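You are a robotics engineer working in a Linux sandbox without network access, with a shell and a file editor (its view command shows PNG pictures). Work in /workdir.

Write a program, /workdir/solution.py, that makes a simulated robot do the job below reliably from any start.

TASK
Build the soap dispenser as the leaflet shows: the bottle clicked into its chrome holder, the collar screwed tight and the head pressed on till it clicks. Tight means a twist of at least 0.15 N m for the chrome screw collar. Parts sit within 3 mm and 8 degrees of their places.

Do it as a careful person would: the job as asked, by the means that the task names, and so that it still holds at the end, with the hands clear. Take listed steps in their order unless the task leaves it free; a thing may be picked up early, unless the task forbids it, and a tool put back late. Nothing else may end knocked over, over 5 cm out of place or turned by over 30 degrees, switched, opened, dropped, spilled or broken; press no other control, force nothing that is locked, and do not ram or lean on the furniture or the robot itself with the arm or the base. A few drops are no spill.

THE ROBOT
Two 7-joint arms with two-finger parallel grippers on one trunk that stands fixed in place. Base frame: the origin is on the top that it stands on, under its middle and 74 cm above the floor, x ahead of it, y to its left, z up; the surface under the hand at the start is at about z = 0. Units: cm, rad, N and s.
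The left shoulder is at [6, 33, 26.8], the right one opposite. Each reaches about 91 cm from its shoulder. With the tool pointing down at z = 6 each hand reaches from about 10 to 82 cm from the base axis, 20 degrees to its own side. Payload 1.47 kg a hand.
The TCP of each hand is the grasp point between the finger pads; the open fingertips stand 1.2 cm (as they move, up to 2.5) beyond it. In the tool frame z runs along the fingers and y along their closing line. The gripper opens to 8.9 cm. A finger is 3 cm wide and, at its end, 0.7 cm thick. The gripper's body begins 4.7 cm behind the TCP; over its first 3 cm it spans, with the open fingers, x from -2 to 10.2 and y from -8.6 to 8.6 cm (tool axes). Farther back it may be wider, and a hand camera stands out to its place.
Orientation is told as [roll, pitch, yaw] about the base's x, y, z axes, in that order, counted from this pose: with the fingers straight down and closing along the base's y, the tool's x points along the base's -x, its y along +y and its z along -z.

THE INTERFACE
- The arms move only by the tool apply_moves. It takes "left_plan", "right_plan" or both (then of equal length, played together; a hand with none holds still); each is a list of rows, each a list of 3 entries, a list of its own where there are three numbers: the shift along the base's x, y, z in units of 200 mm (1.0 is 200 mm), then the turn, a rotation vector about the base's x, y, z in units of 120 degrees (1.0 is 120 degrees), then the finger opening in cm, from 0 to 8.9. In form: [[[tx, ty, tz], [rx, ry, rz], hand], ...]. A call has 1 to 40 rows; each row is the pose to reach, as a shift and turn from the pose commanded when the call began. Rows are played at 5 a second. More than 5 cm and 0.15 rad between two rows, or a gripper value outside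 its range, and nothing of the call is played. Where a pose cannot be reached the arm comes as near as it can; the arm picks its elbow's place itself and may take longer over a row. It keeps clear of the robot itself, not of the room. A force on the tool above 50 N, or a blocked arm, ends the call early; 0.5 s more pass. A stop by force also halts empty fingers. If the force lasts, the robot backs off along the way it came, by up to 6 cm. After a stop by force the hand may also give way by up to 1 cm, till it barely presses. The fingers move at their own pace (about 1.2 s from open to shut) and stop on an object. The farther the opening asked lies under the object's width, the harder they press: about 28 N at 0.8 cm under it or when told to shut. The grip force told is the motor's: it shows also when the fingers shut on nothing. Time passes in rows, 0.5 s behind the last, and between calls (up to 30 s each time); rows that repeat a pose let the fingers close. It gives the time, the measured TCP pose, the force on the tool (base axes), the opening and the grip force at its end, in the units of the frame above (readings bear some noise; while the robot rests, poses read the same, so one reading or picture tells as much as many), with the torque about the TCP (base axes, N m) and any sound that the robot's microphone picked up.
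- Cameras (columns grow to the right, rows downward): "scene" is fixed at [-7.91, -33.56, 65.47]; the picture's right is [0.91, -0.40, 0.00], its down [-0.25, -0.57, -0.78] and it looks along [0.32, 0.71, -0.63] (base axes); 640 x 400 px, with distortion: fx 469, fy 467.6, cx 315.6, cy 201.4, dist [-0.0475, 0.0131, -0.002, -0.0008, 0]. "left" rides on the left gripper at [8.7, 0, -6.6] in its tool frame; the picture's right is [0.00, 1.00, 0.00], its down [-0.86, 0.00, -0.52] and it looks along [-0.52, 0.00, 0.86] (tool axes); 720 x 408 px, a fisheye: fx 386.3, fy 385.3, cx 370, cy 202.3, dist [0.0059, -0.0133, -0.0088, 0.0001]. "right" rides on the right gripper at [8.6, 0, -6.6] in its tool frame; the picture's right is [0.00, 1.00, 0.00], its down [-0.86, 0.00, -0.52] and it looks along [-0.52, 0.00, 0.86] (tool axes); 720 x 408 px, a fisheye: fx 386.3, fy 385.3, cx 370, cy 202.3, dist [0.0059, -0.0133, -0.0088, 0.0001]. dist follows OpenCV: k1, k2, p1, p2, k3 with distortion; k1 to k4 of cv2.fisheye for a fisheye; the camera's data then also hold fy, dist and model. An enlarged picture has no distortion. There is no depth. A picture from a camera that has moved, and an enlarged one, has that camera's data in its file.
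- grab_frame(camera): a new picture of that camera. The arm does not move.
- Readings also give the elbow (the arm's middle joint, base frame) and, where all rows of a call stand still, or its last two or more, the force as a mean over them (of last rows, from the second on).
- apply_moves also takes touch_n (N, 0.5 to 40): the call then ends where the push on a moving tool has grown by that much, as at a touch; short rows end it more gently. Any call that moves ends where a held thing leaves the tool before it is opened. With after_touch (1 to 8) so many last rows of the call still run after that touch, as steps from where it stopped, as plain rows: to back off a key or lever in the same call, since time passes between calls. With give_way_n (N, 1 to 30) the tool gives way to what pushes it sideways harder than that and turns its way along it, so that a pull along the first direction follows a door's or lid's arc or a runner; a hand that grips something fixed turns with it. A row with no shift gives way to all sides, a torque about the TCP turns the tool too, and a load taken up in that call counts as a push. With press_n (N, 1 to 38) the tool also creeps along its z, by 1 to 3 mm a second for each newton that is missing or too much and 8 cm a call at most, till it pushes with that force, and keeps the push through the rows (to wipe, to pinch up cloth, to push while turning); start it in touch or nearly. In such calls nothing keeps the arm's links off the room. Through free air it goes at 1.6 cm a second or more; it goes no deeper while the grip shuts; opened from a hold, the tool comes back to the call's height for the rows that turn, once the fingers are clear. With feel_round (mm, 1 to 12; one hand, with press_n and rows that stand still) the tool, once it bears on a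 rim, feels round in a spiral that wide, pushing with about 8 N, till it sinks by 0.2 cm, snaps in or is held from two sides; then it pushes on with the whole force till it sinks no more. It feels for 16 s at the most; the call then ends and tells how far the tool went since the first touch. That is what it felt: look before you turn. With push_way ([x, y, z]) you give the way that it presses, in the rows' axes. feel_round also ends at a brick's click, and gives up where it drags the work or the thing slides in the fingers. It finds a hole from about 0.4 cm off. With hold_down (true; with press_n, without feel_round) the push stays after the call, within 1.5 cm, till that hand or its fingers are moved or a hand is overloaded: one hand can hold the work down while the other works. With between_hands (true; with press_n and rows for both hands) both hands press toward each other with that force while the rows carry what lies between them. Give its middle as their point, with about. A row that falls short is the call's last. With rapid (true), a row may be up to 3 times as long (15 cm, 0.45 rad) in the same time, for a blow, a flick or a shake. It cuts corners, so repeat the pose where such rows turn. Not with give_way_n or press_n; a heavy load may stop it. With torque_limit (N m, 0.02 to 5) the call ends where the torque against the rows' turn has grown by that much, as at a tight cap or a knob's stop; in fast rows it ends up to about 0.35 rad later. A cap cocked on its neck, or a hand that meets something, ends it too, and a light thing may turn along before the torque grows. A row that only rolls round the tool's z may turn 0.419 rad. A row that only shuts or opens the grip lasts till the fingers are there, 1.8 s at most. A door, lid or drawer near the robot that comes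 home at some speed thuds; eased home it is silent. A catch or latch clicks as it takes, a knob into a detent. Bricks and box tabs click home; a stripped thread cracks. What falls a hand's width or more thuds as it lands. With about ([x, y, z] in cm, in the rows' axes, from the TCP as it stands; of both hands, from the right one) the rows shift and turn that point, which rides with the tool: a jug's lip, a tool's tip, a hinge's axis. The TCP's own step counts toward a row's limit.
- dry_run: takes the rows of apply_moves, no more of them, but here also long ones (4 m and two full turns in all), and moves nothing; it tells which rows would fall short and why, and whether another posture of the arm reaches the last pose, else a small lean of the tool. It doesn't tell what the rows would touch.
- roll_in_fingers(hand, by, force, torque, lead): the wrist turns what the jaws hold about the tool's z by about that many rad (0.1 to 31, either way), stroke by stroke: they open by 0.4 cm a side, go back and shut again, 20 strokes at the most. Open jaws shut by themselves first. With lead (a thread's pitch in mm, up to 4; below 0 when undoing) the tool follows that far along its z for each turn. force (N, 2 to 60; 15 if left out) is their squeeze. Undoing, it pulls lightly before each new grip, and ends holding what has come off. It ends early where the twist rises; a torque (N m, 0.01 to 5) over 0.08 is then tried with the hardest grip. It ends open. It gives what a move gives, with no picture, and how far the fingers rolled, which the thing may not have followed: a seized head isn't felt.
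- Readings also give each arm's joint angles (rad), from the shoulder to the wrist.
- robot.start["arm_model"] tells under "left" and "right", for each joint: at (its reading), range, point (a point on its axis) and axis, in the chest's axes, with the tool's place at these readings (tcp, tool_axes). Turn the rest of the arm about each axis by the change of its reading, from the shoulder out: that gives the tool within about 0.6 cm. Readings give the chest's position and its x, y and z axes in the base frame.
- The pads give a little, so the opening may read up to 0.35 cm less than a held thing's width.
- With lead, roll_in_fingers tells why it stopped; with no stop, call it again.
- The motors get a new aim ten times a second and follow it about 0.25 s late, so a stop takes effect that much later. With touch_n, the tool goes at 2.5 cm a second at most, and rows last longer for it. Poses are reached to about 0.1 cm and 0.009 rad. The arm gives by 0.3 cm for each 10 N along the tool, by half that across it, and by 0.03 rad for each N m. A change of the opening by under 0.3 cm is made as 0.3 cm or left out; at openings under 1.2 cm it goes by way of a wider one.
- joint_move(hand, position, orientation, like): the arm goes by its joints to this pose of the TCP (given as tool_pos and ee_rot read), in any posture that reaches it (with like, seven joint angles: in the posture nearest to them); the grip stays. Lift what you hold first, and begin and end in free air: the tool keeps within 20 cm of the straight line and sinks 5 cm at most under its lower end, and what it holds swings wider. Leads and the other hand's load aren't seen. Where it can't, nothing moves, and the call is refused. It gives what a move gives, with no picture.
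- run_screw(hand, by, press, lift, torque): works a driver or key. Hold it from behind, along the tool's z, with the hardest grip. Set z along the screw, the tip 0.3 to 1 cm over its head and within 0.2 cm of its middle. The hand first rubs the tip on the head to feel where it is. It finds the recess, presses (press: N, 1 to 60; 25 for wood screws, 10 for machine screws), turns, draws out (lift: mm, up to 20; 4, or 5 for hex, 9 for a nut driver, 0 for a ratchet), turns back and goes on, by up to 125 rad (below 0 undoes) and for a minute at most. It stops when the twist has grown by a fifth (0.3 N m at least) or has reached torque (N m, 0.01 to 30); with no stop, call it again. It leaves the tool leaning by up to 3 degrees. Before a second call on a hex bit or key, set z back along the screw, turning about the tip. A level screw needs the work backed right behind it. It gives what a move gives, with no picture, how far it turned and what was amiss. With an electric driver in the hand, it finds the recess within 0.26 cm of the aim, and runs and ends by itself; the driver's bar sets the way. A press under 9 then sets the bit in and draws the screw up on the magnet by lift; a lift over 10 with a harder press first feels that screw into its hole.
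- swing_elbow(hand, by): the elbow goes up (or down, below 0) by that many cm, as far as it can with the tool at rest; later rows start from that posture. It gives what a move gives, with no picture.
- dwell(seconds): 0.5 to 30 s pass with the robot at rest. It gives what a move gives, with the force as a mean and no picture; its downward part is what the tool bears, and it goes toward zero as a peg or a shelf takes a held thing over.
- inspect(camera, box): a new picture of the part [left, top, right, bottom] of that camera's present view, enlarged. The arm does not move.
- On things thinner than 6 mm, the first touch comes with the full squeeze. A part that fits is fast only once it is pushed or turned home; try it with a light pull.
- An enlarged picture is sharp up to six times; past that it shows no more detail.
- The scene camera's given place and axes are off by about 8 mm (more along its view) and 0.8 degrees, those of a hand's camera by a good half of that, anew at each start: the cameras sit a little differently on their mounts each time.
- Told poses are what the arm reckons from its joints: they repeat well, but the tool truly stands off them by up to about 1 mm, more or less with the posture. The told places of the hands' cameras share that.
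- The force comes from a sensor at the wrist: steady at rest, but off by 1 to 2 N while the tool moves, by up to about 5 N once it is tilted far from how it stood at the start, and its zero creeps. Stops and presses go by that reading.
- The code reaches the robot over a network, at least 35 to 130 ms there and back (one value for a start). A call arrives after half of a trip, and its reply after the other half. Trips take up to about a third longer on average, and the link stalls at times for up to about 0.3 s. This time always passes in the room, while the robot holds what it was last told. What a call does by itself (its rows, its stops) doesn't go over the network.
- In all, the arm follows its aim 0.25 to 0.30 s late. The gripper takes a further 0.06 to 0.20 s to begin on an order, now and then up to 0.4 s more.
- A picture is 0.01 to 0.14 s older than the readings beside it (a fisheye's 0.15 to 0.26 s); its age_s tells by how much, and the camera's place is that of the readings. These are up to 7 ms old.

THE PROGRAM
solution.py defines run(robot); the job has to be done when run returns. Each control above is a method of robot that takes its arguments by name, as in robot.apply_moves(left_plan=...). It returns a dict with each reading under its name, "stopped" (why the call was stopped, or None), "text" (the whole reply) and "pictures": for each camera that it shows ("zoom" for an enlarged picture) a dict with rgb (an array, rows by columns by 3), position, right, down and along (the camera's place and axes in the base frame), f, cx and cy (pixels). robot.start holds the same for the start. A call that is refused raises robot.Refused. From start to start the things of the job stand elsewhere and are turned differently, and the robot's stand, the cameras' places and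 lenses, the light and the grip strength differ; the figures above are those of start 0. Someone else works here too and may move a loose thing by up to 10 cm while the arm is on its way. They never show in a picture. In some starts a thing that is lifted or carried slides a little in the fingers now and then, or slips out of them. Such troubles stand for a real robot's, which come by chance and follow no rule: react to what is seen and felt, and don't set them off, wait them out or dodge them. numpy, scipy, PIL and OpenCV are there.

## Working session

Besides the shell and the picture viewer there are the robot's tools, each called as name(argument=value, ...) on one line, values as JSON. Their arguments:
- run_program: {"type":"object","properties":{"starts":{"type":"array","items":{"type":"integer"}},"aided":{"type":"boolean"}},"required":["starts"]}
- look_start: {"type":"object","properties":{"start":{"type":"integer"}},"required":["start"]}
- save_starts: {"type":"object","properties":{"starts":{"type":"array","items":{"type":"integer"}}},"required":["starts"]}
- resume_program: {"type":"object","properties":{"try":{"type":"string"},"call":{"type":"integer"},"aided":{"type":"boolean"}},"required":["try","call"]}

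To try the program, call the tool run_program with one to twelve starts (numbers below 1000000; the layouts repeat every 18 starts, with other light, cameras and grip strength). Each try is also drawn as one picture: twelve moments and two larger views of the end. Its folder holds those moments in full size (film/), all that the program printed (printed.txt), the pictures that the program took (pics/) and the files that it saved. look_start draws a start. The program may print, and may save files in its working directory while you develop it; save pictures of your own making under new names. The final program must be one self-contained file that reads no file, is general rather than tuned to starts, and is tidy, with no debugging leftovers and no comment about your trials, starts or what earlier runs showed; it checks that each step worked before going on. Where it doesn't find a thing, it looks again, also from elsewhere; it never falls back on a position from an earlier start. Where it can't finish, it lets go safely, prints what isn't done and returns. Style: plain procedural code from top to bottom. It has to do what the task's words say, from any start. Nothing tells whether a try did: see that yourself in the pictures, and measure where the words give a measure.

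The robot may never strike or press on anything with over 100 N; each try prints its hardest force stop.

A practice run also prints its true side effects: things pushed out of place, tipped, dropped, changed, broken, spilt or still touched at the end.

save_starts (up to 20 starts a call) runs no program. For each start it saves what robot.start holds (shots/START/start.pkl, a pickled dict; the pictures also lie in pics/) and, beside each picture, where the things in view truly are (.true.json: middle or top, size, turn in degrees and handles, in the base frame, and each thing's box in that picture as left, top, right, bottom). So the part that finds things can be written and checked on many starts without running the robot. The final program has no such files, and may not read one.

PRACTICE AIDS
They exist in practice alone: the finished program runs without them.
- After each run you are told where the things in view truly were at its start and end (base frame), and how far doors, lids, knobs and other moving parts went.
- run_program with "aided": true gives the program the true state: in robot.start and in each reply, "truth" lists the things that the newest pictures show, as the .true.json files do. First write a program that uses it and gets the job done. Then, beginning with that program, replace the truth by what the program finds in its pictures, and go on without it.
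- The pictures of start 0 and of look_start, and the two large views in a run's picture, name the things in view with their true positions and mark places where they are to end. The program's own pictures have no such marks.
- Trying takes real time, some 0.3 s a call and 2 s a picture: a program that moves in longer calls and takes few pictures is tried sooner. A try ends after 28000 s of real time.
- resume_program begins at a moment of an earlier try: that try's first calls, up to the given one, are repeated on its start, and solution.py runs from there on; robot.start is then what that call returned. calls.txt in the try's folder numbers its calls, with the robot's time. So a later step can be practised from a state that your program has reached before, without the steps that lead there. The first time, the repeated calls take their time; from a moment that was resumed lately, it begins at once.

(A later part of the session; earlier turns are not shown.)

```bash
cd /workdir && sed -n 1,420p solution.py
```

```text
"""Builds the soap dispenser: bottle, seal, chamber, ball, spring, piston, collar, head.

The parts are found by fitting the edges of their shapes to pictures of the hand cameras.
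Grasps are chosen with a model of the arms and of everything that was seen on the table.
Lengths are in cm, angles in rad, forces in N. A pose is a 4 x 4 matrix.
"""
import re

import cv2
import numpy as np
from scipy.ndimage import distance_transform_edt
from scipy.sparse.csgraph import dijkstra
from scipy.spatial import cKDTree
from scipy.spatial.distance import cdist
from scipy.spatial.transform import Rotation

EYE = np.eye(4)
X, Y, UP = np.eye(3)
STILL, LEVEL = np.zeros(3), X + Y
FINGERS_DOWN = np.diag([-1.0, 1.0, -1.0])
SIDE = {"left": 1, "right": -1}
DEGREE = np.pi / 180

state = {}      # the robot, its latest readings and what it has heard
mounts = {}     # hand -> pose of its camera in the tool frame
places = {}     # thing -> its pose as last seen
openings = {}   # hand -> the opening last asked of it
held = {}       # hand, name and pose in the tool frame of the part being carried
taken = set()   # parts that have been lifted from where they lay at first
built = []      # parts that are in the dispenser
refuted = []    # (part, spot) where a closer look did not show the part
trail = []      # (hand, joint angles) from which the arms have set out, or which they were sent to
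shunned = []    # (hand, joint angles) that an arm was last sent to before a mishap
random = np.random.default_rng(0)


# ---------------------------------------------------------------- poses

def turn(vector):
    return Rotation.from_rotvec(vector).as_matrix()


def turn_vector(matrix):
    return Rotation.from_matrix(matrix).as_rotvec()


def length(v):
    return np.linalg.norm(v, axis=-1)


def unit(v):
    return v / (length(v)[..., None] + 1e-12)


def frame(position=(0, 0, 0), axes=EYE[:3, :3]):
    """A pose, or an array of poses."""
    position, axes = np.asarray(position, float), np.asarray(axes)
    pose = np.zeros(np.broadcast_shapes(position.shape[:-1], axes.shape[:-2]) + (4, 4))
    pose[..., :3, :3], pose[..., :3, 3], pose[..., 3, 3] = axes, position, 1
    return pose


def inverse(pose):
    axes = pose[..., :3, :3].swapaxes(-1, -2)
    return frame(-(axes @ pose[..., :3, 3:])[..., 0], axes)


def put(pose, points):
    return points @ pose[..., :3, :3].swapaxes(-1, -2) + pose[..., None, :3, 3]


def shifted(pose, by):
    return frame(by) @ pose


def yawed(angles):
    return frame(axes=turn(np.multiply.outer(angles, UP)))


def nudged(pose, change, height=0.0):
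    """The pose, shifted by change[:3] and turned by change[3:] about a point of its own z axis."""
    pivot = frame(height * UP)
    moved = pose @ pivot
    moved = frame(moved[..., :3, 3] + change[..., :3], turn(change[..., 3:6]) @ moved[..., :3, :3])
    return moved @ inverse(pivot)


def tilt(pose):
    return np.arccos(np.clip(pose[..., 2, 2], -1, 1))


# ---------------------------------------------------------------- shapes

def loft(levels, sides=32, at=EYE):
    """A grid of surface points through levels (radius, z) or (half x, half y, corner radius, z)."""
    angle = (np.arange(sides) + 0.5) * 2 * np.pi / sides
    c, s = np.cos(angle), np.sin(angle)
    rings = []
    for level in levels:
        x, y, r, z = level if len(level) == 4 else (level[0], level[0], *level)
        rings.append(np.c_[np.sign(c) * (x - r) + r * c, np.sign(s) * (y - r) + r * s, 0 * c + z])
    return put(at, np.array(rings))


def square(half, corner, z):
    return half, half, corner, z


def post(x, y, radius, low, high):
    return loft([(0, low), (radius, low), (radius, high), (0, high)], 16, frame([x, y, 0]))


def block(low, high):
    x, y, z = (np.array(high) - low) / 2
    return loft([(0, -z), (x, y, 0, -z), (x, y, 0, z), (0, z)], 4, frame(np.add(low, high) / 2))


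def wedge(half, depth, height):
    """A wedge that rises along y from its edge on the x axis."""
    side = np.array([[0, 0, 0], [0, depth, 0], [0, depth, height]])
    middle = 0 * side + side.mean(0)
    return np.array([middle - half * X, side - half * X, side + half * X, middle + half * X])


def wire(path, radius, across):
    """A grid of surface points round a path that never runs along the direction 'across'."""
    path = np.array(path, float)
    z = unit(np.gradient(path, axis=0))
    y = unit(np.cross(z, across))
    rings = loft([(radius, 0)], 14, frame(path, np.stack([np.cross(y, z), y, z], -1)))
    return np.concatenate([0 * rings[:1] + path[0], rings, 0 * rings[:1] + path[-1]])


def spaced(points, spacing):
    """The indices of one point to each cube of that width."""
    return np.unique((points / spacing).round(), axis=0, return_index=True)[1]


def skin(faces, spacing):
    """Points spread evenly over the faces."""
    points = []
    for a, b, c, d, _ in faces:
        across, along = (2 + int(1.5 * length(side) / spacing) for side in (b - a, d - a))
        points.extend(np.linspace(np.linspace(a, b, across), np.linspace(d, c, across), along))
    points = np.vstack(points)
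    return points[spaced(points, spacing)]


def solid(grids, spacing=0.15):
    """The faces of the grids, points on them, and points along their edges with the normals on either side."""
    faces, edges = [], []
    for grid in grids:
        beside = np.roll(grid, -1, 1)
        corners = [grid[:-1], beside[:-1], beside[1:], grid[1:]]
        normal = unit(np.cross(corners[2] - corners[0], corners[3] - corners[1]))
        faces.append(np.stack(corners + [normal], 2).reshape(-1, 5, 3))
        for end, axis in ((corners[1], 0), (corners[3], 1)):
            edges.append(np.stack([corners[0], end, normal, np.roll(normal, 1, axis)], 2).reshape(-1, 4, 3))
    faces, edges = np.vstack(faces), np.vstack(edges)
    count = np.ceil(length(edges[:, 1] - edges[:, 0]) / spacing - 0.02).astype(int)
    share = np.concatenate([(np.arange(n) + 0.5) / n for n in count[count > 0]])
    start, end, one, other = np.repeat(edges, count, 0).swapaxes(0, 1)
    points = start + share[:, None] * (end - start)
    return dict(faces=faces[:, :4], normals=faces[:, 4], points=points, tangents=unit(end - start),
                one=one, other=other, flatness=(one * other).sum(1),
                height=points[:, 2].max(), skin=skin(faces, 2 * spacing), sketches={})


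CAMERA_MOUNT = frame([8.65, 0, -6.62], turn([-0.4252, -0.4252, 1.5277]))

# each thing upright, with its lowest point at z = 0; the stand is the robot's own
SHAPES = {
    "holder": solid([
        loft([(0, 0), square(3.79, 1.83, 0), square(3.79, 1.83, 0.4), square(3.64, 1.68, 0.55), (0, 0.55)]),
        loft([square(2.94, 1.34, 2.91), square(3.39, 1.64, 2.91), square(3.39, 1.64, 3.76),
              square(3.29, 1.54, 3.88), square(3.14, 1.54, 3.88), square(2.94, 1.34, 3.68),
              square(2.94, 1.34, 2.91)]),
        block([-5.8, -1.19, 0], [5.8, 1.19, 0.33]),
        post(4.89, 0, 0.48, 0, 0.62), post(-4.89, 0, 0.48, 0, 0.62),
        post(3.19, 0, 0.19, 0.2, 3.6), post(-3.19, 0, 0.19, 0.2, 3.6),
        post(0, 3.19, 0.19, 0.2, 3.6), post(0, -3.19, 0.19, 0.2, 3.6)], 0.25),
    "bottle": solid([loft([(0, 0), square(2.59, 1.05, 0), square(2.9, 1.35, 0.23), square(2.9, 1.35, 8.3),
                           (1.85, 9.65), (1.85, 11.4), (1.55, 11.4), (0, 7)])], 0.2),
    "seal": solid([loft([(1.155, 0), (1.39, 0), (1.48, 0.1), (1.48, 0.6), (1.9, 0.6), (1.9, 0.9),
                         (1.275, 0.9), (1.155, 0.77), (1.155, 0)])]),
    "chamber": solid([loft([(0, 0), (0.264, 0), (0.264, 5.69), (1.107, 6.33), (1.107, 10.69), (1.7, 10.69),
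                            (1.7, 11), (1.0, 11), (0.848, 10.87), (0.848, 7), (0, 6.3)])]),
    "ball": solid([loft([(0.55 * np.sin(a), 0.55 - 0.55 * np.cos(a)) for a in np.linspace(0, np.pi, 17)])]),
    "spring": solid([loft([(0.78 - 0.09 * (k % 2), 0.05 + k / 3.2) for k in range(9)]
                          + [(0.62, 2.55), (0.62, 0.05), (0.78, 0.05)])]),
    "piston": solid([loft([(0, 0), (0.38, 0), (0.5, 0.12), (0.5, 0.5), (0.8, 0.5), (0.8, 1.6), (0.72, 1.7),
                           (0.49, 1.7), (0.49, 5.78), (0.4, 5.78), (0.4, 6.67), (0.28, 6.8), (0, 6.8)])]),
    "collar": solid([loft([(2.0, 0), (2.275, 0), (2.275, 2.37), (2.125, 2.53), (0.86, 2.53), (0.86, 3.32),
                           (0.8, 3.4), (0.545, 3.4), (0.545, 2.25), (2.0, 2.25), (2.0, 0)])]),
    "head": solid([loft([(0, 0), (0.845, 0), (0.845, 2.52), (1.563, 2.52), (1.563, 2.65), (1.42, 2.8), (0, 2.8)]),
                   wire([(0, -0.5, 2.0), (0, -2.49, 1.83), (0, -3.77, 1.61), (0, -4.71, 1.07)], 0.25, X)]),
    "board": solid([block([-9.5, -4.5, 0], [9.5, 4.5, 0.78]),
                    loft([(1.5, 0.8 + 2 * k) for k in range(5)] + [(1.2, 8.8), (1.2, 0.8), (1.5, 0.8)],
                         16, frame([6.4, 1.8, 0])),
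                    post(-7.0, -2.4, 0.6, 0.7, 1.95), post(-4.2, 2.2, 1.1, 0.7, 2.0),
                    post(-1.0, -2.4, 0.55, 0.7, 1.4), post(1.2, 2.6, 0.4, 0.7, 1.3)], 0.25),
    "leaflet": solid([wedge(21.1, 19.3, 26.5)], 0.8),
    "stand": solid([post(0, 0, 5.2, 0, 9.5), block([-8, -2.7, 9.5], [8, 2.7, 12]), post(0, 0, 1.8, 12, 75),
                    post(6, 33, 6.7, 0, 1.3), post(6, 33, 5, 1, 22),
                    post(6, -33, 6.7, 0, 1.3), post(6, -33, 5, 1, 22)], 0.5),
}
SHAPES["nozzle"] = dict(SHAPES["head"], sketches={}, **{
    key: SHAPES["head"][key][SHAPES["head"]["points"][:, 1] < -2]
    for key in ("points", "tangents", "one", "other", "flatness")})


def fingertip(opening):
    """How far the fingertips stand beyond the TCP: the fingers swing on links 5.5 cm long."""
    return np.sqrt(5.5 ** 2 - (opening / 2 - 0.9) ** 2) - 2.96


def finger_shape(opening):
    grids = []
    for side in (-1, 1):
        at = frame([0, side * opening / 2, fingertip(opening) - 2], turn(-side * np.pi / 2 * X))
        grids.append(loft([(0, 0), (1.46, 1.87, 0.29, 0), (1.46, 1.87, 0.29, 0.205), (1.5, 2, 0.25, 0.205),
                           (1.5, 2, 0.25, 0.73), (0, 0.73)], 16, at))
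    return solid(grids)


def hand_boxes(opening):
    """Low and high corners of boxes round the half of a hand with y > 0: three for the finger, then the body."""
    half, tip = opening / 2, fingertip(opening)
    return np.array([
        [[-1.5, half, tip - 4], [1.5, half + 0.73, tip]],
        [[-1.0, half, tip - 4], [1.0, half + 1.25, tip - 0.9]],
        [[-1.6, half, tip - 5.5], [1.6, half + 2.8, tip - 4]],
        [[-1.6, min(half, 1.5), -9], [1.6, 5.4 + 0.36 * opening, min(tip - 5.5, -3.9)]],
        [[-2.7, 0, -9], [2.7, 5.1, -4.7]],
        [[-3.8, 0, -28.5], [3.8, 5.1, -9]],
        [[-5.6, 0, -12.8], [8, 1.7, -8]],
        [[7.3, 0, -10], [11, 2.1, -6.4]]])


# ---------------------------------------------------------------- edges in pictures

GAIN = 16000    # gradients are kept as whole numbers, so many times their size


def prepared(raw, hand, pose, opening):
    """A picture with its gradients, the nearest edge to each pixel and a map of what blocks the view."""
    smooth = cv2.GaussianBlur(np.float32(raw["rgb"]), (0, 0), 0.9)
    light = 8 * (cv2.GaussianBlur(smooth, (0, 0), 8) + 60)
    dx, dy = (np.int16(GAIN * cv2.Sobel(smooth, -1, *order) / light) for order in ((1, 0), (0, 1)))
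    scale = np.float32(30 / max(0.004 * GAIN, np.median(np.hypot(dx, dy).max(2))))
    edges = cv2.Canny(np.int16(scale * dx), np.int16(scale * dy), 100, 160, L2gradient=True)
    gap, nearest = distance_transform_edt(edges == 0, return_indices=True)
    edge = np.square(dx + np.complex64(1j) * dy).mean(2)[tuple(nearest)] / GAIN ** 2
    return dict(rgb=raw["rgb"], f=raw["f"], centre=np.array([raw["cx"], raw["cy"]], np.float32) - 0.5,
                hand=hand, tool=pose, opening=opening, dx=dx, dy=dy, gap=np.float16(gap),
                slant=np.float16(np.angle(edge)), weight=abs(edge) / (abs(edge) + 0.02 ** 2),
                depth=np.full(gap.shape, np.inf, np.float32))


def to_camera(picture):
    return inverse(picture["tool"] @ mounts[picture["hand"]])


def pixels(picture, points):
    return points[..., :2] * (picture["f"] / np.maximum(points[..., 2:], 0.5)) + picture["centre"]


def cover(picture, faces, rim=1):
    """Enters faces, given in the camera's frame, into the picture's depth map."""
    faces, layer = faces[faces[..., 2].min(1) > 0.5], picture["depth"].copy()
    for face in faces[np.argsort(-faces[..., 2].max(1))]:
        corners = np.int32(pixels(picture, face).round())
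        cv2.fillConvexPoly(layer, corners, face[:, 2].max())
        cv2.polylines(layer, [corners], True, face[:, 2].max(), rim)
    picture["depth"] = np.minimum(layer, picture["depth"])


def cover_balls(picture, balls):
    """Enters balls (x, y, z, radius) into the picture's depth map."""
    points = put(to_camera(picture), balls[:, :3])
    layer = picture["depth"].copy()
    for point, radius in zip(points, balls[:, 3]):
        if point[2] > 2 * radius:
            spot = np.int32(pixels(picture, point)).tolist()
            cv2.circle(layer, spot, int(picture["f"] * radius * length(point) / point[2] ** 2), point[2] - radius, -1)
    picture["depth"] = np.minimum(layer, picture["depth"])


def cover_hand(picture):
    faces = solid([block(low, high) for low, high in hand_boxes(picture["opening"])[:5]], 2)["faces"]
    cover(picture, put(inverse(mounts[picture["hand"]]), np.vstack([faces, faces * [1, -1, 1]])), 9)
    return picture


def in_view(picture, points):
    """Rows and columns of points in the camera's frame, and whether the picture shows them."""
    rows, columns = picture["depth"].shape
    spot = (pixels(picture, points) + 0.5).astype(np.int32)
    row, column = spot[..., 1].clip(2, rows - 3), spot[..., 0].clip(2, columns - 3)
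    shown = (row == spot[..., 1]) & (column == spot[..., 0]) & (points[..., 2] > 1)
    return row, column, shown & (points[..., 2] < picture["depth"][row, column])


def visible_edges(shape, eye):
    """Indices of the shape's outline and crease points that the eye sees. Faint creases show only from nearby."""
    rays = shape["points"] - eye
    one, other = (rays * shape["one"]).sum(1) < 0, (rays * shape["other"]).sum(1) < 0
    crease = shape["flatness"] < (0.88 if length(eye) < 34 else 0.84)
    index = np.nonzero((one != other) | (crease & one))[0]
    offset = ((shape["faces"][:, 0] - eye) * shape["normals"]).sum(1)
    facing = offset < 0
    corners, rays = shape["faces"][facing] - eye, np.float32(rays[index])
    hidden = rays @ np.float32(shape["normals"][facing].T) < np.float32(offset[facing] - 0.01)
    for k in range(4):
        hidden &= rays @ np.float32(np.cross(corners[:, k - 1], corners[:, k]).T) <= 0
    return index[~hidden.any(1)]


def edge_offsets(picture, shape, pose, reach):
    """Seeks the picture's edges beside those of a shape, whose pose is in the camera's frame.

    Gives the shape's points, their normals in the picture, and each edge's offset and weight.
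    Normals and offsets are scaled so that the reach counts as one.
    """
    index = visible_edges(shape, inverse(pose)[:3, 3])
    index = index[in_view(picture, put(pose, shape["points"][index]))[2]]
    if len(index) < 8:
        return np.zeros((0, 3)), np.zeros((0, 2)), np.zeros(0), np.zeros(0)
    points = put(pose, shape["points"][index])
    spot = pixels(picture, points)
    along = unit(pixels(picture, points + 0.01 * shape["tangents"][index] @ pose[:3, :3].T) - spot)
    normal = np.c_[-along[:, 1], along[:, 0]]
    reach = max(2.0, picture["f"] * min(0.014, reach / points[:, 2].mean()))
    steps = np.arange(-int(reach) - 1, int(reach) + 2)
    lines = np.float32(spot[:, None] + steps[:, None] * normal[:, None])
    dx, dy = (cv2.remap(picture[key], lines, None, cv2.INTER_LINEAR) / GAIN for key in ("dx", "dy"))
    nx, ny = normal.T[..., None, None]
    across, askew = length(dx * nx + dy * ny), length(dy * nx - dx * ny)[:, 1:-1]
    before, here, after = across[:, :-2], across[:, 1:-1], across[:, 2:]
    weight = ((here >= before) & (here > after) & (here > 2 * askew)) * here ** 2 / (here ** 2 + 0.012 ** 2)
    best = np.arange(len(index)), (weight * here ** 0.3 * np.exp(-1.5 * (steps[1:-1] / reach) ** 2)).argmax(1)
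    between = 0.5 * (before - after)[best] / ((before - 2 * here + after)[best] - 1e-9)
    return points, normal / reach, (steps[best[1] + 1] + between.clip(-0.5, 0.5)) / reach, weight[best]


def adjust(sightings, spread, reaches):
    """The change that best lays shapes on their edges; sightings(change) lists (picture, shape, pose)."""
    change, prior = np.zeros(len(spread)), 1 / (np.square(spread) + 1e-12)
    for reach in reaches:
        normal_matrix, pull = np.diag(prior), -prior * change
        varied = [sightings(change + 1e-4 * step) for step in np.eye(len(change))]
        for k, (picture, shape, pose) in enumerate(sightings(change)):
            points, normal, offset, weight = edge_offsets(picture, shape, pose, reach)
            moved = put(np.array([other[k][2] for other in varied]) @ inverse(pose), points)
            slope = ((pixels(picture, moved) - pixels(picture, points)) * normal).sum(2) / 1e-4
            weight = weight / (1 + (offset / 0.4) ** 2)
            normal_matrix += slope * weight @ slope.T
            pull += slope @ (weight * offset)
        change = change + np.linalg.solve(normal_matrix, pull)
    return change


def fit(name, pose, pictures, spread, reach=0.2, axes=EYE):
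    """Refines a thing's pose. Spread: how far it may shift along and turn about the given axes."""
    shape, local = SHAPES[name], inverse(axes) @ pose
    cameras = [to_camera(picture) @ axes for picture in pictures]

    def sightings(change):
        moved = nudged(local, change, shape["height"] / 2)
        return [(picture, shape, camera @ moved) for picture, camera in zip(pictures, cameras)]

    return axes @ nudged(local, adjust(sightings, spread, np.geomspace(reach, 0.04, 8)), shape["height"] / 2)


def sketches(shape, eyes):
    """For each eye, the indices of 96 of the shape's edge points that are visible from about there."""
    rays = eyes - shape["height"] / 2 * UP
    keys = np.c_[3 * unit(rays), np.log(length(rays))].round() @ [1, 8, 64, 512]
    keys, first, which = np.unique(keys, return_index=True, return_inverse=True)
    for key, eye in zip(keys, eyes[first]):
        if key not in shape["sketches"]:
            index = visible_edges(shape, eye)
            index = index[spaced(unit(shape["points"][index] - eye) * length(eye), 0.2)]
            shape["sketches"][key] = np.resize(random.permutation(index), 96)
    return np.array([shape["sketches"][key] for key in keys])[which]


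def matches(picture, shape, poses, slack, count=96):
    """For poses in the camera's frame: the share of the shape that lies along edges, and the share in view."""
    found, shown = np.zeros((2, len(poses)))
    middle = put(poses, shape["height"] / 2 * UP[None])[:, 0]
    framed = np.nonzero(abs(pixels(picture, middle) / picture["gap"].shape[::-1] - 0.5).max(1) < 0.75)[0]
    for start in range(0, len(framed), 2000):
        some = framed[start:start + 2000]
        pose = np.float32(poses[some])
        index = sketches(shape, inverse(pose)[:, :3, 3])[:, :count]
        points = put(pose, np.float32(shape["points"])[index])
        along = np.float32(shape["tangents"])[index] @ pose[:, :3, :3].swapaxes(1, 2)
        along = along * points[..., 2:] - points * along[..., 2:]
        row, column, seen = in_view(picture, points)
        reach = np.maximum(np.float32(slack * picture["f"]) / points[..., 2], 1.5)
        alike = -np.cos(2 * np.arctan2(along[..., 1], along[..., 0]) - picture["slant"][row, column])
        alike *= picture["weight"][row, column]
        found[some] = (seen * alike * np.exp(-np.square(picture["gap"][row, column] / reach))).mean(1)
        shown[some] = seen.mean(1)
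    return found, shown


def likeness(name, poses, pictures, slack, count=96):
    """How well the pictures show the thing at each pose, from 0 to about 1."""
    found, shown = np.stack([matches(p, SHAPES[name], to_camera(p) @ poses, slack, count) for p in pictures], 1)
    whole = np.minimum(1, 1.5 * shown.max(0)) if name != "leaflet" else 1
    return whole * found.sum(0) / (shown.sum(0) + 0.4)


def climb(rate, pose, spread, slack, height=0.0):
    """Tries poses round the best one so far, ever nearer and with ever less slack."""
    for scale in np.geomspace(1, 0.15, 6):
        changes = random.normal(size=(120, 6)) * spread * scale
        changes[0] = 0
```

```bash
cd /workdir && sed -n 421,860p solution.py
```

```text
        tries = nudged(pose, changes, height)
        pose = tries[rate(tries, slack * scale).argmax()]
    return pose


def seek(name, pose, pictures, spread):
    """The score and pose of the thing, within that spread of the given pose."""
    def rate(tries, slack):
        return likeness(name, tries, pictures, slack)

    spread, height = np.array(spread), SHAPES[name]["height"] / 2
    tries = nudged(pose, random.normal(size=(3000, 6)) * spread, height)
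    pose = climb(rate, tries[rate(tries, 0.2).argmax()], spread / 3, 0.2, height)
    pose = fit(name, pose, pictures, spread, 0.1)
    return likeness(name, pose[None], pictures, 0.08)[0], pose


def fit_mount(hand, pictures):
    """Finds how the camera sits on its hand from pictures of the fingers; tells how well they fit."""
    shapes = [finger_shape(picture["opening"]) for picture in pictures]

    def rate(tries, slack):
        return np.mean([matches(p, shape, inverse(tries), slack)[0] for p, shape in zip(pictures, shapes)], 0)

    def sightings(change):
        return [(p, shape, inverse(nudged(rough, change))) for p, shape in zip(pictures, shapes)]

    tries = shifted(CAMERA_MOUNT, random.normal(size=(4000, 3)) * 0.55)
    tries = tries[np.argsort(-rate(tries, 0.2))[:5]]
    tries = np.array([climb(rate, one, [0.15] * 3 + [0] * 3, 0.2) for one in tries])
    rough = tries[rate(tries, 0.05).argmax()]
    mounts[hand] = nudged(rough, adjust(sightings, [0.5] * 3 + [0.02] * 3, np.geomspace(0.12, 0.02, 10)))
    return rate(mounts[hand][None], 0.03)[0]


# ---------------------------------------------------------------- finding things

PARTS = ("bottle", "seal", "chamber", "ball", "spring", "piston", "collar", "head")
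ROUND = ("seal", "chamber", "ball", "spring", "piston", "collar")
ON_BOARD = {"ball": frame([-7.0, -2.4, 1.9]), "piston": frame([-4.2, 2.2, 0.8])}

# thing -> the tilts, in degrees, at which it may come to rest; the plainest things first
RESTS = {"holder": (0,), "leaflet": (0,), "board": (0,), "seal": (0, 180), "collar": (0, 90, 147, 180),
         "chamber": (83, 66, 180), "head": (0, 14, 180, 74, -74), "bottle": (90, 0), "piston": (94, 0),
         "spring": (0, 90), "ball": (0,)}

# thing -> the likeness that it has when in plain view
USUAL_SCORE = {"holder": 0.42, "leaflet": 0.48, "board": 0.46, "seal": 0.6, "collar": 0.44, "chamber": 0.5,
               "head": 0.44, "bottle": 0.26, "piston": 0.45, "spring": 0.38, "ball": 0.3}


def middle_of(name, pose):
    return put(pose, SHAPES[name]["height"] / 2 * UP[None])[..., 0, :]


def skin_of(name):
    """Points all over a thing, where it was last seen."""
    return put(places[name], SHAPES[name]["skin"])


def resting(name, degrees):
    """The thing's pose at that tilt on the table, with its middle over the origin. The head rolls onto its nozzle."""
    spin = {14: 90, 74: 11, -74: -11}.get(degrees, 0) if name == "head" else 0
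    pose = frame(axes=turn(degrees * DEGREE * Y)) @ yawed(spin * DEGREE)
    points = put(pose, SHAPES[name]["points"])
    return shifted(pose, -points.min(0) - np.ptp(points, axis=0) * [0.5, 0.5, 0])


def floor_under(spots):
    """The height of the table, the board or the holder's tray at these spots."""
    height = np.zeros(len(spots))
    for name, half, top in (("board", (9.5, 4.5), 0.8), ("holder", (3.7, 3.7), 0.55)):
        if name in places:
            height[(abs(put(inverse(places[name]), spots)[:, :2]) < half).all(1)] = top
    return height


def floor_under_ends(name, pose):
    return floor_under(put(pose, np.outer([0, SHAPES[name]["height"]], UP)))


def lies_free(name, pose):
    """Whether the thing has one level floor under it, and is too far from all others to lean on them."""
    if name not in PARTS or name in ON_BOARD and name not in taken:
        return True
    own = put(pose, SHAPES[name]["skin"])
    others = np.vstack([skin_of(other) for other in places if other != name])
    others = others[(others[:, 2] > own[:, 2].min() + 0.3) & (others[:, 2] < own[:, 2].max())]
    gap = cKDTree(own[:, :2]).query(others[:, :2], distance_upper_bound=1)[0].min(initial=1)
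    return gap > 0.3 and np.ptp(floor_under_ends(name, pose)) == 0


def neck_shown(pose, pictures):
    """The share of the bottle's neck that is thick with edges: its thread tells it from the bottom."""
    neck, busy, seen = SHAPES["bottle"]["skin"], 0.0, 0.1
    neck = put(pose, neck[neck[:, 2] > 9.2] * [0.7, 0.7, 1])
    for picture in pictures:
        points = put(to_camera(picture), neck)
        row, column, shown = in_view(picture, points)
        near = picture["gap"][row, column] * points[:, 2] < 0.3 * picture["f"]
        busy, seen = busy + np.mean(shown * near * picture["weight"][row, column]), seen + shown.mean()
    return busy / seen


def is_knob(pose):
    """Whether what looks like the ball there is rather the top of a post or screw of a known thing."""
    points = np.vstack([skin_of(name) for name in places if name not in ("ball", "leaflet")])
    x, y, z = (points - middle_of("ball", pose)).T
    return ((np.hypot(x, y) < 0.4) & (z > -0.15) & (z < 3)).any()


def polished(name, pose, pictures, shift, angle):
    """The score and exact pose for a rough one. Height and tilt change only where there is something to lean on."""
    def rate(tries, slack):
        return likeness(name, tries, pictures, slack)

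    results = []
    for leaning in (0, 1):
        spread = [shift, shift, 0.5 * leaning, 0.1 * leaning, 0.1 * leaning, angle]
        pose = fit(name, climb(rate, pose, spread, 1.2 * shift, SHAPES[name]["height"] / 2), pictures, spread)
        sunk = floor_under_ends(name, pose).min() - put(pose, SHAPES[name]["skin"])[:, 2].min()
        free = lies_free(name, pose)
        doubt = 0.3 * max(0, sunk - 0.1) + leaning * (0.15 if free else 0.03)
        if name == "bottle":
            doubt += 0.3 * (0.6 - neck_shown(pose, pictures))
        if name == "ball" and name in taken:
            doubt += 0.4 * is_knob(pose)
        results.append((rate(pose[None], 0.08)[0] - doubt, pose))
        if free:
            break
    return max(results, key=lambda result: result[0])


def guesses(name, degrees, pictures, low, high):
    """Scores and poses of the thing at one tilt, from a search over its turns and an area of the table."""
    rest = resting(name, degrees)
    size = length(put(rest, SHAPES[name]["points"])[:, :2]).max()
    step = 0.25 + 0.07 * size
    spots = np.mgrid[low[0]:high[0]:step, low[1]:high[1]:step, 0:1].reshape(3, -1).T
    spots[:, 2] = floor_under(spots)
    busy = np.full(len(spots), 100 * (name == "leaflet"))
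    for picture in pictures:
        points = put(to_camera(picture), spots + 1.5 * UP)
        row, column, shown = in_view(picture, points)
        busy += shown * np.where(picture["gap"][row, column] * points[:, 2] < min(size, 4) * picture["f"], 1, -2)
    spots = spots[(busy > 0) & (cdist(spots, [[0, 0, 0], [6, 33, 0], [6, -33, 0]]).min(1) > 6)]
    turns = np.arange(0, np.pi if name == "holder" else 2 * np.pi, 1.7 * step / size)
    if name in ROUND and degrees % 180 == 0:
        turns = turns[:1]
    if name == "leaflet":
        turns = turns[np.sin(turns) < -0.8]
    turned = yawed(turns) @ rest
    rough = np.array([likeness(name, shifted(one, spots), pictures, step, 24) for one in turned])
    which, where = np.unravel_index(np.argsort(-rough, axis=None)[:3000], rough.shape)
    poses = shifted(turned[which], spots[where])
    scores = likeness(name, poses, pictures, step)
    found = []
    while len(found) < 8 and scores.max(initial=0) > 0.1:
        best = scores.argmax()
        found.append(polished(name, poses[best], pictures, step, step / size))
        if name == "bottle" and degrees:
            found.append(polished(name, found[-1][1] @ frame(8.6 * UP, FINGERS_DOWN), pictures, step, step / size))
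        alike = np.cos(turns[which] - turns[which[best]]) > 0.5
        scores[alike & (length(spots[where] - spots[where[best]]) < 0.8 + size / 4)] = 0
    return found


def cover_thing(pictures, name):
    """Marks what a known thing hides, and its edges as explained."""
    for picture in pictures:
        pose, shape = to_camera(picture) @ places[name], SHAPES[name]
        points = put(pose, shape["points"][visible_edges(shape, inverse(pose)[:3, 3])])
        for spot in pixels(picture, points[in_view(picture, points)[2]]):
            cv2.circle(picture["weight"], np.int32(spot).tolist(), 4 if name in PARTS else 5, 0.25, -1)
        nearness, rim = (0.3, 15) if name == "leaflet" else (1, 1)
        cover(picture, nearness * put(pose, shape["faces"]), rim)


def cover_others(pictures, name):
    for other in places:
        if other not in (name, held.get("name")):
            cover_thing(pictures, other)


def find_bags(pictures):
    """Balls round the large, strongly coloured things other than the board, and along the work area's unseen ends."""
    spots = np.mgrid[-9:70:2, -85:85:2, 0:1].reshape(3, -1).T * 1.0
    votes = np.zeros(len(spots))
    for picture in pictures:
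        shade = np.log(cv2.blur(np.float32(picture["rgb"]), (5, 5)) + 10)
        coloured = np.uint8(np.ptp(shade - np.median(shade[picture["gap"] > 20], axis=0), axis=2) > 0.55)
        for operation, width in ((cv2.MORPH_OPEN, 15), (cv2.MORPH_CLOSE, 61), (cv2.MORPH_OPEN, 61)):
            coloured = cv2.morphologyEx(coloured, operation, np.ones((width, width), np.uint8))
        row, column, shown = in_view(picture, put(to_camera(picture), spots + 7 * UP))
        shown &= np.isinf(picture["depth"][row, column])
        votes += shown * (coloured[row, column] - 0.45)
    ahead, aside, _ = (spots - places["holder"][:3, 3]).T
    votes += (votes == 0) & (abs(spots[:, 1]) > 62) & (abs(abs(aside) - 51) <= 1) & (abs(ahead - 18) < 13)
    if "board" in places:
        votes *= length(spots - places["board"][:3, 3]) > 15
    return np.array([(x, y, z, 2.8) for x, y, _ in spots[votes > 0] for z in (2, 6.5, 11)]).reshape(-1, 4)


# ---------------------------------------------------------------- readings and plain moves

def call(control, **arguments):
    """Works a control, and notes its readings and any snap fit that was heard to take or to come undone."""
    reply = getattr(state["robot"], control)(**arguments)
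    state.update(reply)
    state["sounds"] += re.findall("snap|pop", str(reply.get("heard")))
    return reply


def tool(hand):
    """The tool's pose at the latest reading."""
    turned = Rotation.from_euler("xyz", state[hand + "_ee_rot"]).as_matrix()
    return frame(state[hand + "_tool_pos"], turned @ FINGERS_DOWN)


def joints(hand):
    return np.array(state[hand + "_joint angles"])


def other_than(hand):
    return "left" if hand == "right" else "right"


def play(hand, shift, turning, count, **options):
    """Plays so many even rows to a shift and turn; tells why they ended early, if they did."""
    rows = [[(share * shift / 20).tolist(), (share * turning / (120 * DEGREE)).tolist(), float(openings[hand])]
            for share in np.arange(1, count + 1) / count]
    return call("apply_moves", **{hand + "_plan": rows}, **options)["stopped"]


def move(hand, pose, step=2.0, **options):
    """Moves the tool along a straight line."""
    now = tool(hand)
    shift, turning = (pose - now)[:3, 3], turn_vector(pose[:3, :3] @ now[:3, :3].T)
    return play(hand, shift, turning, min(36, 1 + int(max(length(shift) / step, length(turning) / 0.1))), **options)


def glide(hand, pose, step=2.0, **options):
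    """A straight move that nothing should stop."""
    stopped = move(hand, pose, step, **options)
    if stopped and not held and "left the tool" in stopped:
        stopped = move(hand, pose, step, **options)
    feel_load()
    if stopped:
        raise RuntimeError(stopped)


def grip(hand, opening):
    if opening != openings[hand]:
        openings[hand] = opening
        play(hand, STILL, STILL, 1)


def look(hand, point=None, half=0.0, box=(166, 0, 574, 408)):
    """An enlarged picture: of the box, or of what lies within 'half' of the point."""
    if point is not None:
        lens, ray = state["lenses"][hand], put(inverse(tool(hand) @ mounts[hand]), point[None])[0]
        spot = [lens["cx"], lens["cy"]] + unit(ray[:2]) * lens["f"] * np.arctan2(length(ray[:2]), ray[2])
        side = int(np.clip(2 * lens["f"] * half / length(ray), 130, 408))
        left, top = np.clip(spot - side / 2, 0, [720 - side, 408 - side]).astype(int).tolist()
        box = left, top, left + side, top + side
    raw = call("inspect", camera=hand, box=list(box))["pictures"]["zoom"]
    return prepared(raw, hand, tool(hand), state[hand + "_opening"])


# ---------------------------------------------------------------- the arms among the things

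# balls (x, y, z, radius) round the feet and shoulders of the arms, which the robot keeps its hands out of
KEEP_OUT = np.array([[6, y, z, 8.6] for y in (-33, 33) for z in (6, 27)])


def chain(hand, angles):
    """For rows of joint angles: the tool's poses, and a point and the axis of each joint."""
    model = state["arm_model"][hand]
    pose = frame(np.tile(state["chest position"], (len(angles), 1)), np.transpose(state["chest axes"]))
    points, axes = [], []
    for point, axis, angle in zip(np.array(model["point"]), unit(np.array(model["axis"])), (angles - model["at"]).T):
        points.append(put(pose, point[None])[:, 0])
        axes.append(pose[:, :3, :3] @ axis)
        turned = turn(np.outer(angle, axis))
        pose = pose @ frame(point - turned @ point, turned)
    return pose @ frame(model["tcp"], np.transpose(model["tool_axes"])), np.stack(points, 1), np.stack(axes, 1)


def solve(hand, poses, angles):
    """Joint angles for the tool poses, from the given ones on, and whether they reach them."""
    low, high = np.transpose(state["arm_model"][hand]["range"])
    freedom = np.tile([1, 1, 0.4, 1, 1, 1, 1], (len(angles), 1))
    for _ in range(30):
        reached, points, axes = chain(hand, angles)
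        miss = np.c_[(poses - reached)[:, :3, 3] / 25, turn_vector((poses @ inverse(reached))[:, :3, :3])]
        slope = np.concatenate([np.cross(axes, reached[:, None, :3, 3] - points) / 25, axes], 2) * freedom[..., None]
        damped = slope.swapaxes(1, 2) @ slope + 0.002 * np.eye(6)
        step = freedom * (slope @ np.linalg.solve(damped, miss[..., None]))[..., 0]
        angles = np.clip(angles + step / np.maximum(1, 2 * abs(step).max(1))[:, None], low + 0.04, high - 0.04)
    return angles, length(miss) < 0.004


def with_radius(points, radius):
    return np.concatenate([points, np.full(points.shape[:-1] + (1,), radius)], -1)


def arm_balls(hand, angles):
    """For rows of joint angles: the tool's poses, and balls that enclose the arm from wrist to shoulder."""
    poses, points, axes = chain(hand, angles)
    shoulder, upper, elbow, wrist = points[:, 1:5].swapaxes(0, 1)
    forearm = wrist + axes[:, 4] * ((elbow - wrist) * axes[:, 4]).sum(1)[:, None]
    links = ((wrist, forearm, 9, 6), (elbow, elbow, 1, 9), (upper, shoulder, 6, 7.5))
    return poses, np.concatenate([with_radius(np.linspace(a, b, n, axis=1), r) for a, b, n, r in links], 1)


def postures(hand, poses):
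    """The easiest joint angles for each tool pose, and their strain: infinite where it is out of reach."""
    wrists = put(poses, -25 * UP[None])[:, 0] - [6, 33 * SIDE[hand], 0]
    seeds = np.array([[0, 0, 0, 1.8, twist, 1.3, spin] for twist in (-0.7, 0.7) for spin in (-2, 0, 2)])
    seeds = seeds[:, None] + np.outer(-SIDE[hand] * np.arctan2(wrists[:, 1], wrists[:, 0]), np.eye(7)[0])
    angles, reached = solve(hand, np.tile(poses, (len(seeds), 1, 1)), seeds.reshape(-1, 7))
    spare = np.c_[abs(angles[..., None] - state["arm_model"][hand]["range"]).min(2), abs(np.sin(angles[:, 5]))]
    strain = np.square(angles) @ [0.05, 0.1, 0.3, 0, 0.05, 0, 0.01] + (0.4 - spare).clip(0).sum(1)
    bent_back = (-angles[:, 5]).clip(0)
    strain = np.where(reached, strain + 2 * bent_back, np.inf).reshape(len(seeds), -1)
    for posture in (posture for side, posture in shunned if side == hand):
        apart = abs(poses - chain(hand, posture[None])[0]) / [1.3, 1.3, 1.3, 20]
        strain += 4 * np.exp(-apart.sum((1, 2)))
    return angles.reshape(seeds.shape)[strain.argmin(0), np.arange(len(poses))], strain.min(0)


def parking(hand):
    return frame([26, 45 * SIDE[hand], 45], turn((np.pi + 0.55 * SIDE[hand]) * UP) @ FINGERS_DOWN)


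def obstacles(hand, without=None):
    """Balls (x, y, z, radius) on the things and, if a hand is given, on the other arm."""
    balls = [state["bags"]]
    if hand:
        pose, arm = arm_balls(other_than(hand), joints(other_than(hand))[None])
        balls += [arm[0], with_radius(put(pose[0], np.array([[0, 0, -1], [3, 0, -9], [0, 0, -21]])), 9)]
    for name, place in places.items():
        if name not in (without, held.get("name")):
            balls.append(with_radius(put(place, SHAPES[name]["skin"]), {"leaflet": 1.5, "stand": 0.3}.get(name, 0.03)))
    return np.vstack(balls)


def hand_gaps(poses, opening, balls, floor=0.0):
    """The room round the fingers at each tool pose; the hand's body needs three times as much."""
    low, high = np.float32(hand_boxes(opening).swapaxes(0, 1))
    middle, half = (high + low) / 2, (high - low) / 2
    heights = np.minimum(put(poses, middle), put(poses, middle * [1, -1, 1]))[..., 2]
    gaps = heights - abs(poses[:, 2, :3]) @ half.T - floor
    centres, radii = np.float32(balls[:, :3].T), np.float32(balls[:, 3])
    for gap, back in zip(gaps, np.float32(inverse(poses))):
        if gap.min() > 0 and len(balls):
            points = back[:3, :3] @ centres + back[:3, 3:]
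            points[1] = abs(points[1])
            near = (abs(points - np.float32([[2.7], [0], [-13]])) - radii < np.float32([[13], [11], [18]])).all(0)
            outside = (abs(points[:, near] - middle[..., None]) - half[..., None]).clip(0)
            gap[:] = np.minimum(gap, (np.sqrt(np.square(outside).sum(1)) - radii[near]).min(1, initial=9))
    return np.minimum(gaps[:, :3].min(1), gaps[:, 3:].min(1) / 3)


def load_points(hand):
    """Some points of what the hand holds, in the tool frame."""
    if held.get("hand") != hand:
        return np.zeros((0, 3))
    points = SHAPES[held["name"]]["skin"]
    return put(held["pose"], points[spaced(points, 1.2)])


def robot_gaps(hand, angles, opening, balls, load=()):
    """The room round the fingers, for rows of joint angles. The arm and the points of a load need more."""
    poses, arms = arm_balls(hand, angles)
    body = np.concatenate([arms[:, :13], with_radius(put(poses, np.array([[2, 0, -7], [0, 0, -22]])), 9)], 1)
    walls = np.minimum(body[..., :2] - state["room"][0], state["room"][1] - body[..., :2]).min(2) - body[..., 3]
    gaps = np.minimum(hand_gaps(poses, opening, np.vstack([balls, KEEP_OUT])), walls.min(1) / 3)
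    tall = balls[(balls[:, 2] > 7) & (length(balls[:, :2] - [6, 33 * SIDE[hand]]) > 7)]
    for k, arm in enumerate(arms[:, :13]):
        gaps[k] = min(gaps[k], (cdist(arm[:, :3], tall[:, :3]) - arm[:, 3:] - tall[:, 3]).min() / 3,
                      (arm[:, 2] - arm[:, 3] - 7).min() / 3)
        if len(load):
            points, near = put(poses[k], load), balls[length(balls[:, :3] - poses[k, :3, 3]) - balls[:, 3] < 18]
            gaps[k] = min(gaps[k], (cdist(points, near[:, :3]) - near[:, 3]).min(initial=points[:, 2].min()) / 4)
    return gaps


def lifted(hand, angles):
    """Joint angles that hold the tool higher up and well in front of the shoulder."""
    pose, base = chain(hand, angles[None])[0][0], np.array([6, 33 * SIDE[hand], 0])
    out = (pose[:3, 3] - base) * LEVEL
    spots = [np.minimum(base + unit(out) * np.clip(length(out), 27, 84 - z) + z * UP, [far, 99, 99])
             for z, far in ((18, 99), (30, 40), (42, 32))]
    found, reached = solve(hand, frame(spots, pose[:3, :3]), np.tile(angles, (3, 1)))
    return [angles - [0, 0.15, 0, 0.25, 0, 0, 0], *found[reached]]


def leg_cost(hand, start, end, ends, room):
    """The cost of a move by the joints: long and narrow ways cost more, blocked ones infinitely.

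    Ends: the tool's place and its room at both ends of the journey. Only near these may a way be narrower.
    """
    spots = chain(hand, np.linspace(start, end, 15))[0][:, :3, 3]
    swerve, way = length(spots - np.linspace(spots[0], spots[-1], 15)).max(), length(np.diff(spots, axis=0)).sum()
    if swerve > 17 or spots[:, 2].min() < min(spots[0, 2], spots[-1, 2]) - 4:
        return np.inf
    for count in (6, 6 + int(way / 2 + 4 * abs(end - start).max())):
        path = np.linspace(start, end, count)[1:]
        gaps, away = room(path), cdist(chain(hand, path)[0][:, :3, 3], ends[:, :3])
        if (gaps < (ends[:, 3] - 0.2 * abs(ends[:, 3]) - 0.05 + 0.015 * away).min(1, initial=0.6)).any():
            return np.inf
    return 1 + length(end - start) + 0.5 * way * (2 - gaps).clip(0).mean()


def swing(hand, pose, posture):
    """A move by the joints; tells whether the robot took it on."""
    orientation = Rotation.from_matrix(pose[:3, :3] @ FINGERS_DOWN).as_euler("xyz")
    try:
        call("joint_move", hand=hand, position=pose[:3, 3].tolist(), orientation=orientation.tolist(),
             like=posture.tolist())
    except state["robot"].Refused:
        return False
    feel_load()
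    if state["stopped"]:
        raise RuntimeError(state["stopped"])
    return True


def slide(hand, pose, least):
    """A straight move, if the way has that much room; tells whether it has. Downward it ends at a touch."""
    clear = is_clear(hand, shifted(tool(hand), np.linspace(STILL, (pose - tool(hand))[:3, 3], 16)), least)
    if clear:
        glide(hand, pose, 3.0, **({"touch_n": 10} if pose[2, 3] < tool(hand)[2, 3] else {}))
    return clear


def travel(hand, pose, posture, rehearse=None):
    """Takes the tool to a pose in free air, by the cheapest clear way; tells whether there is one.
```

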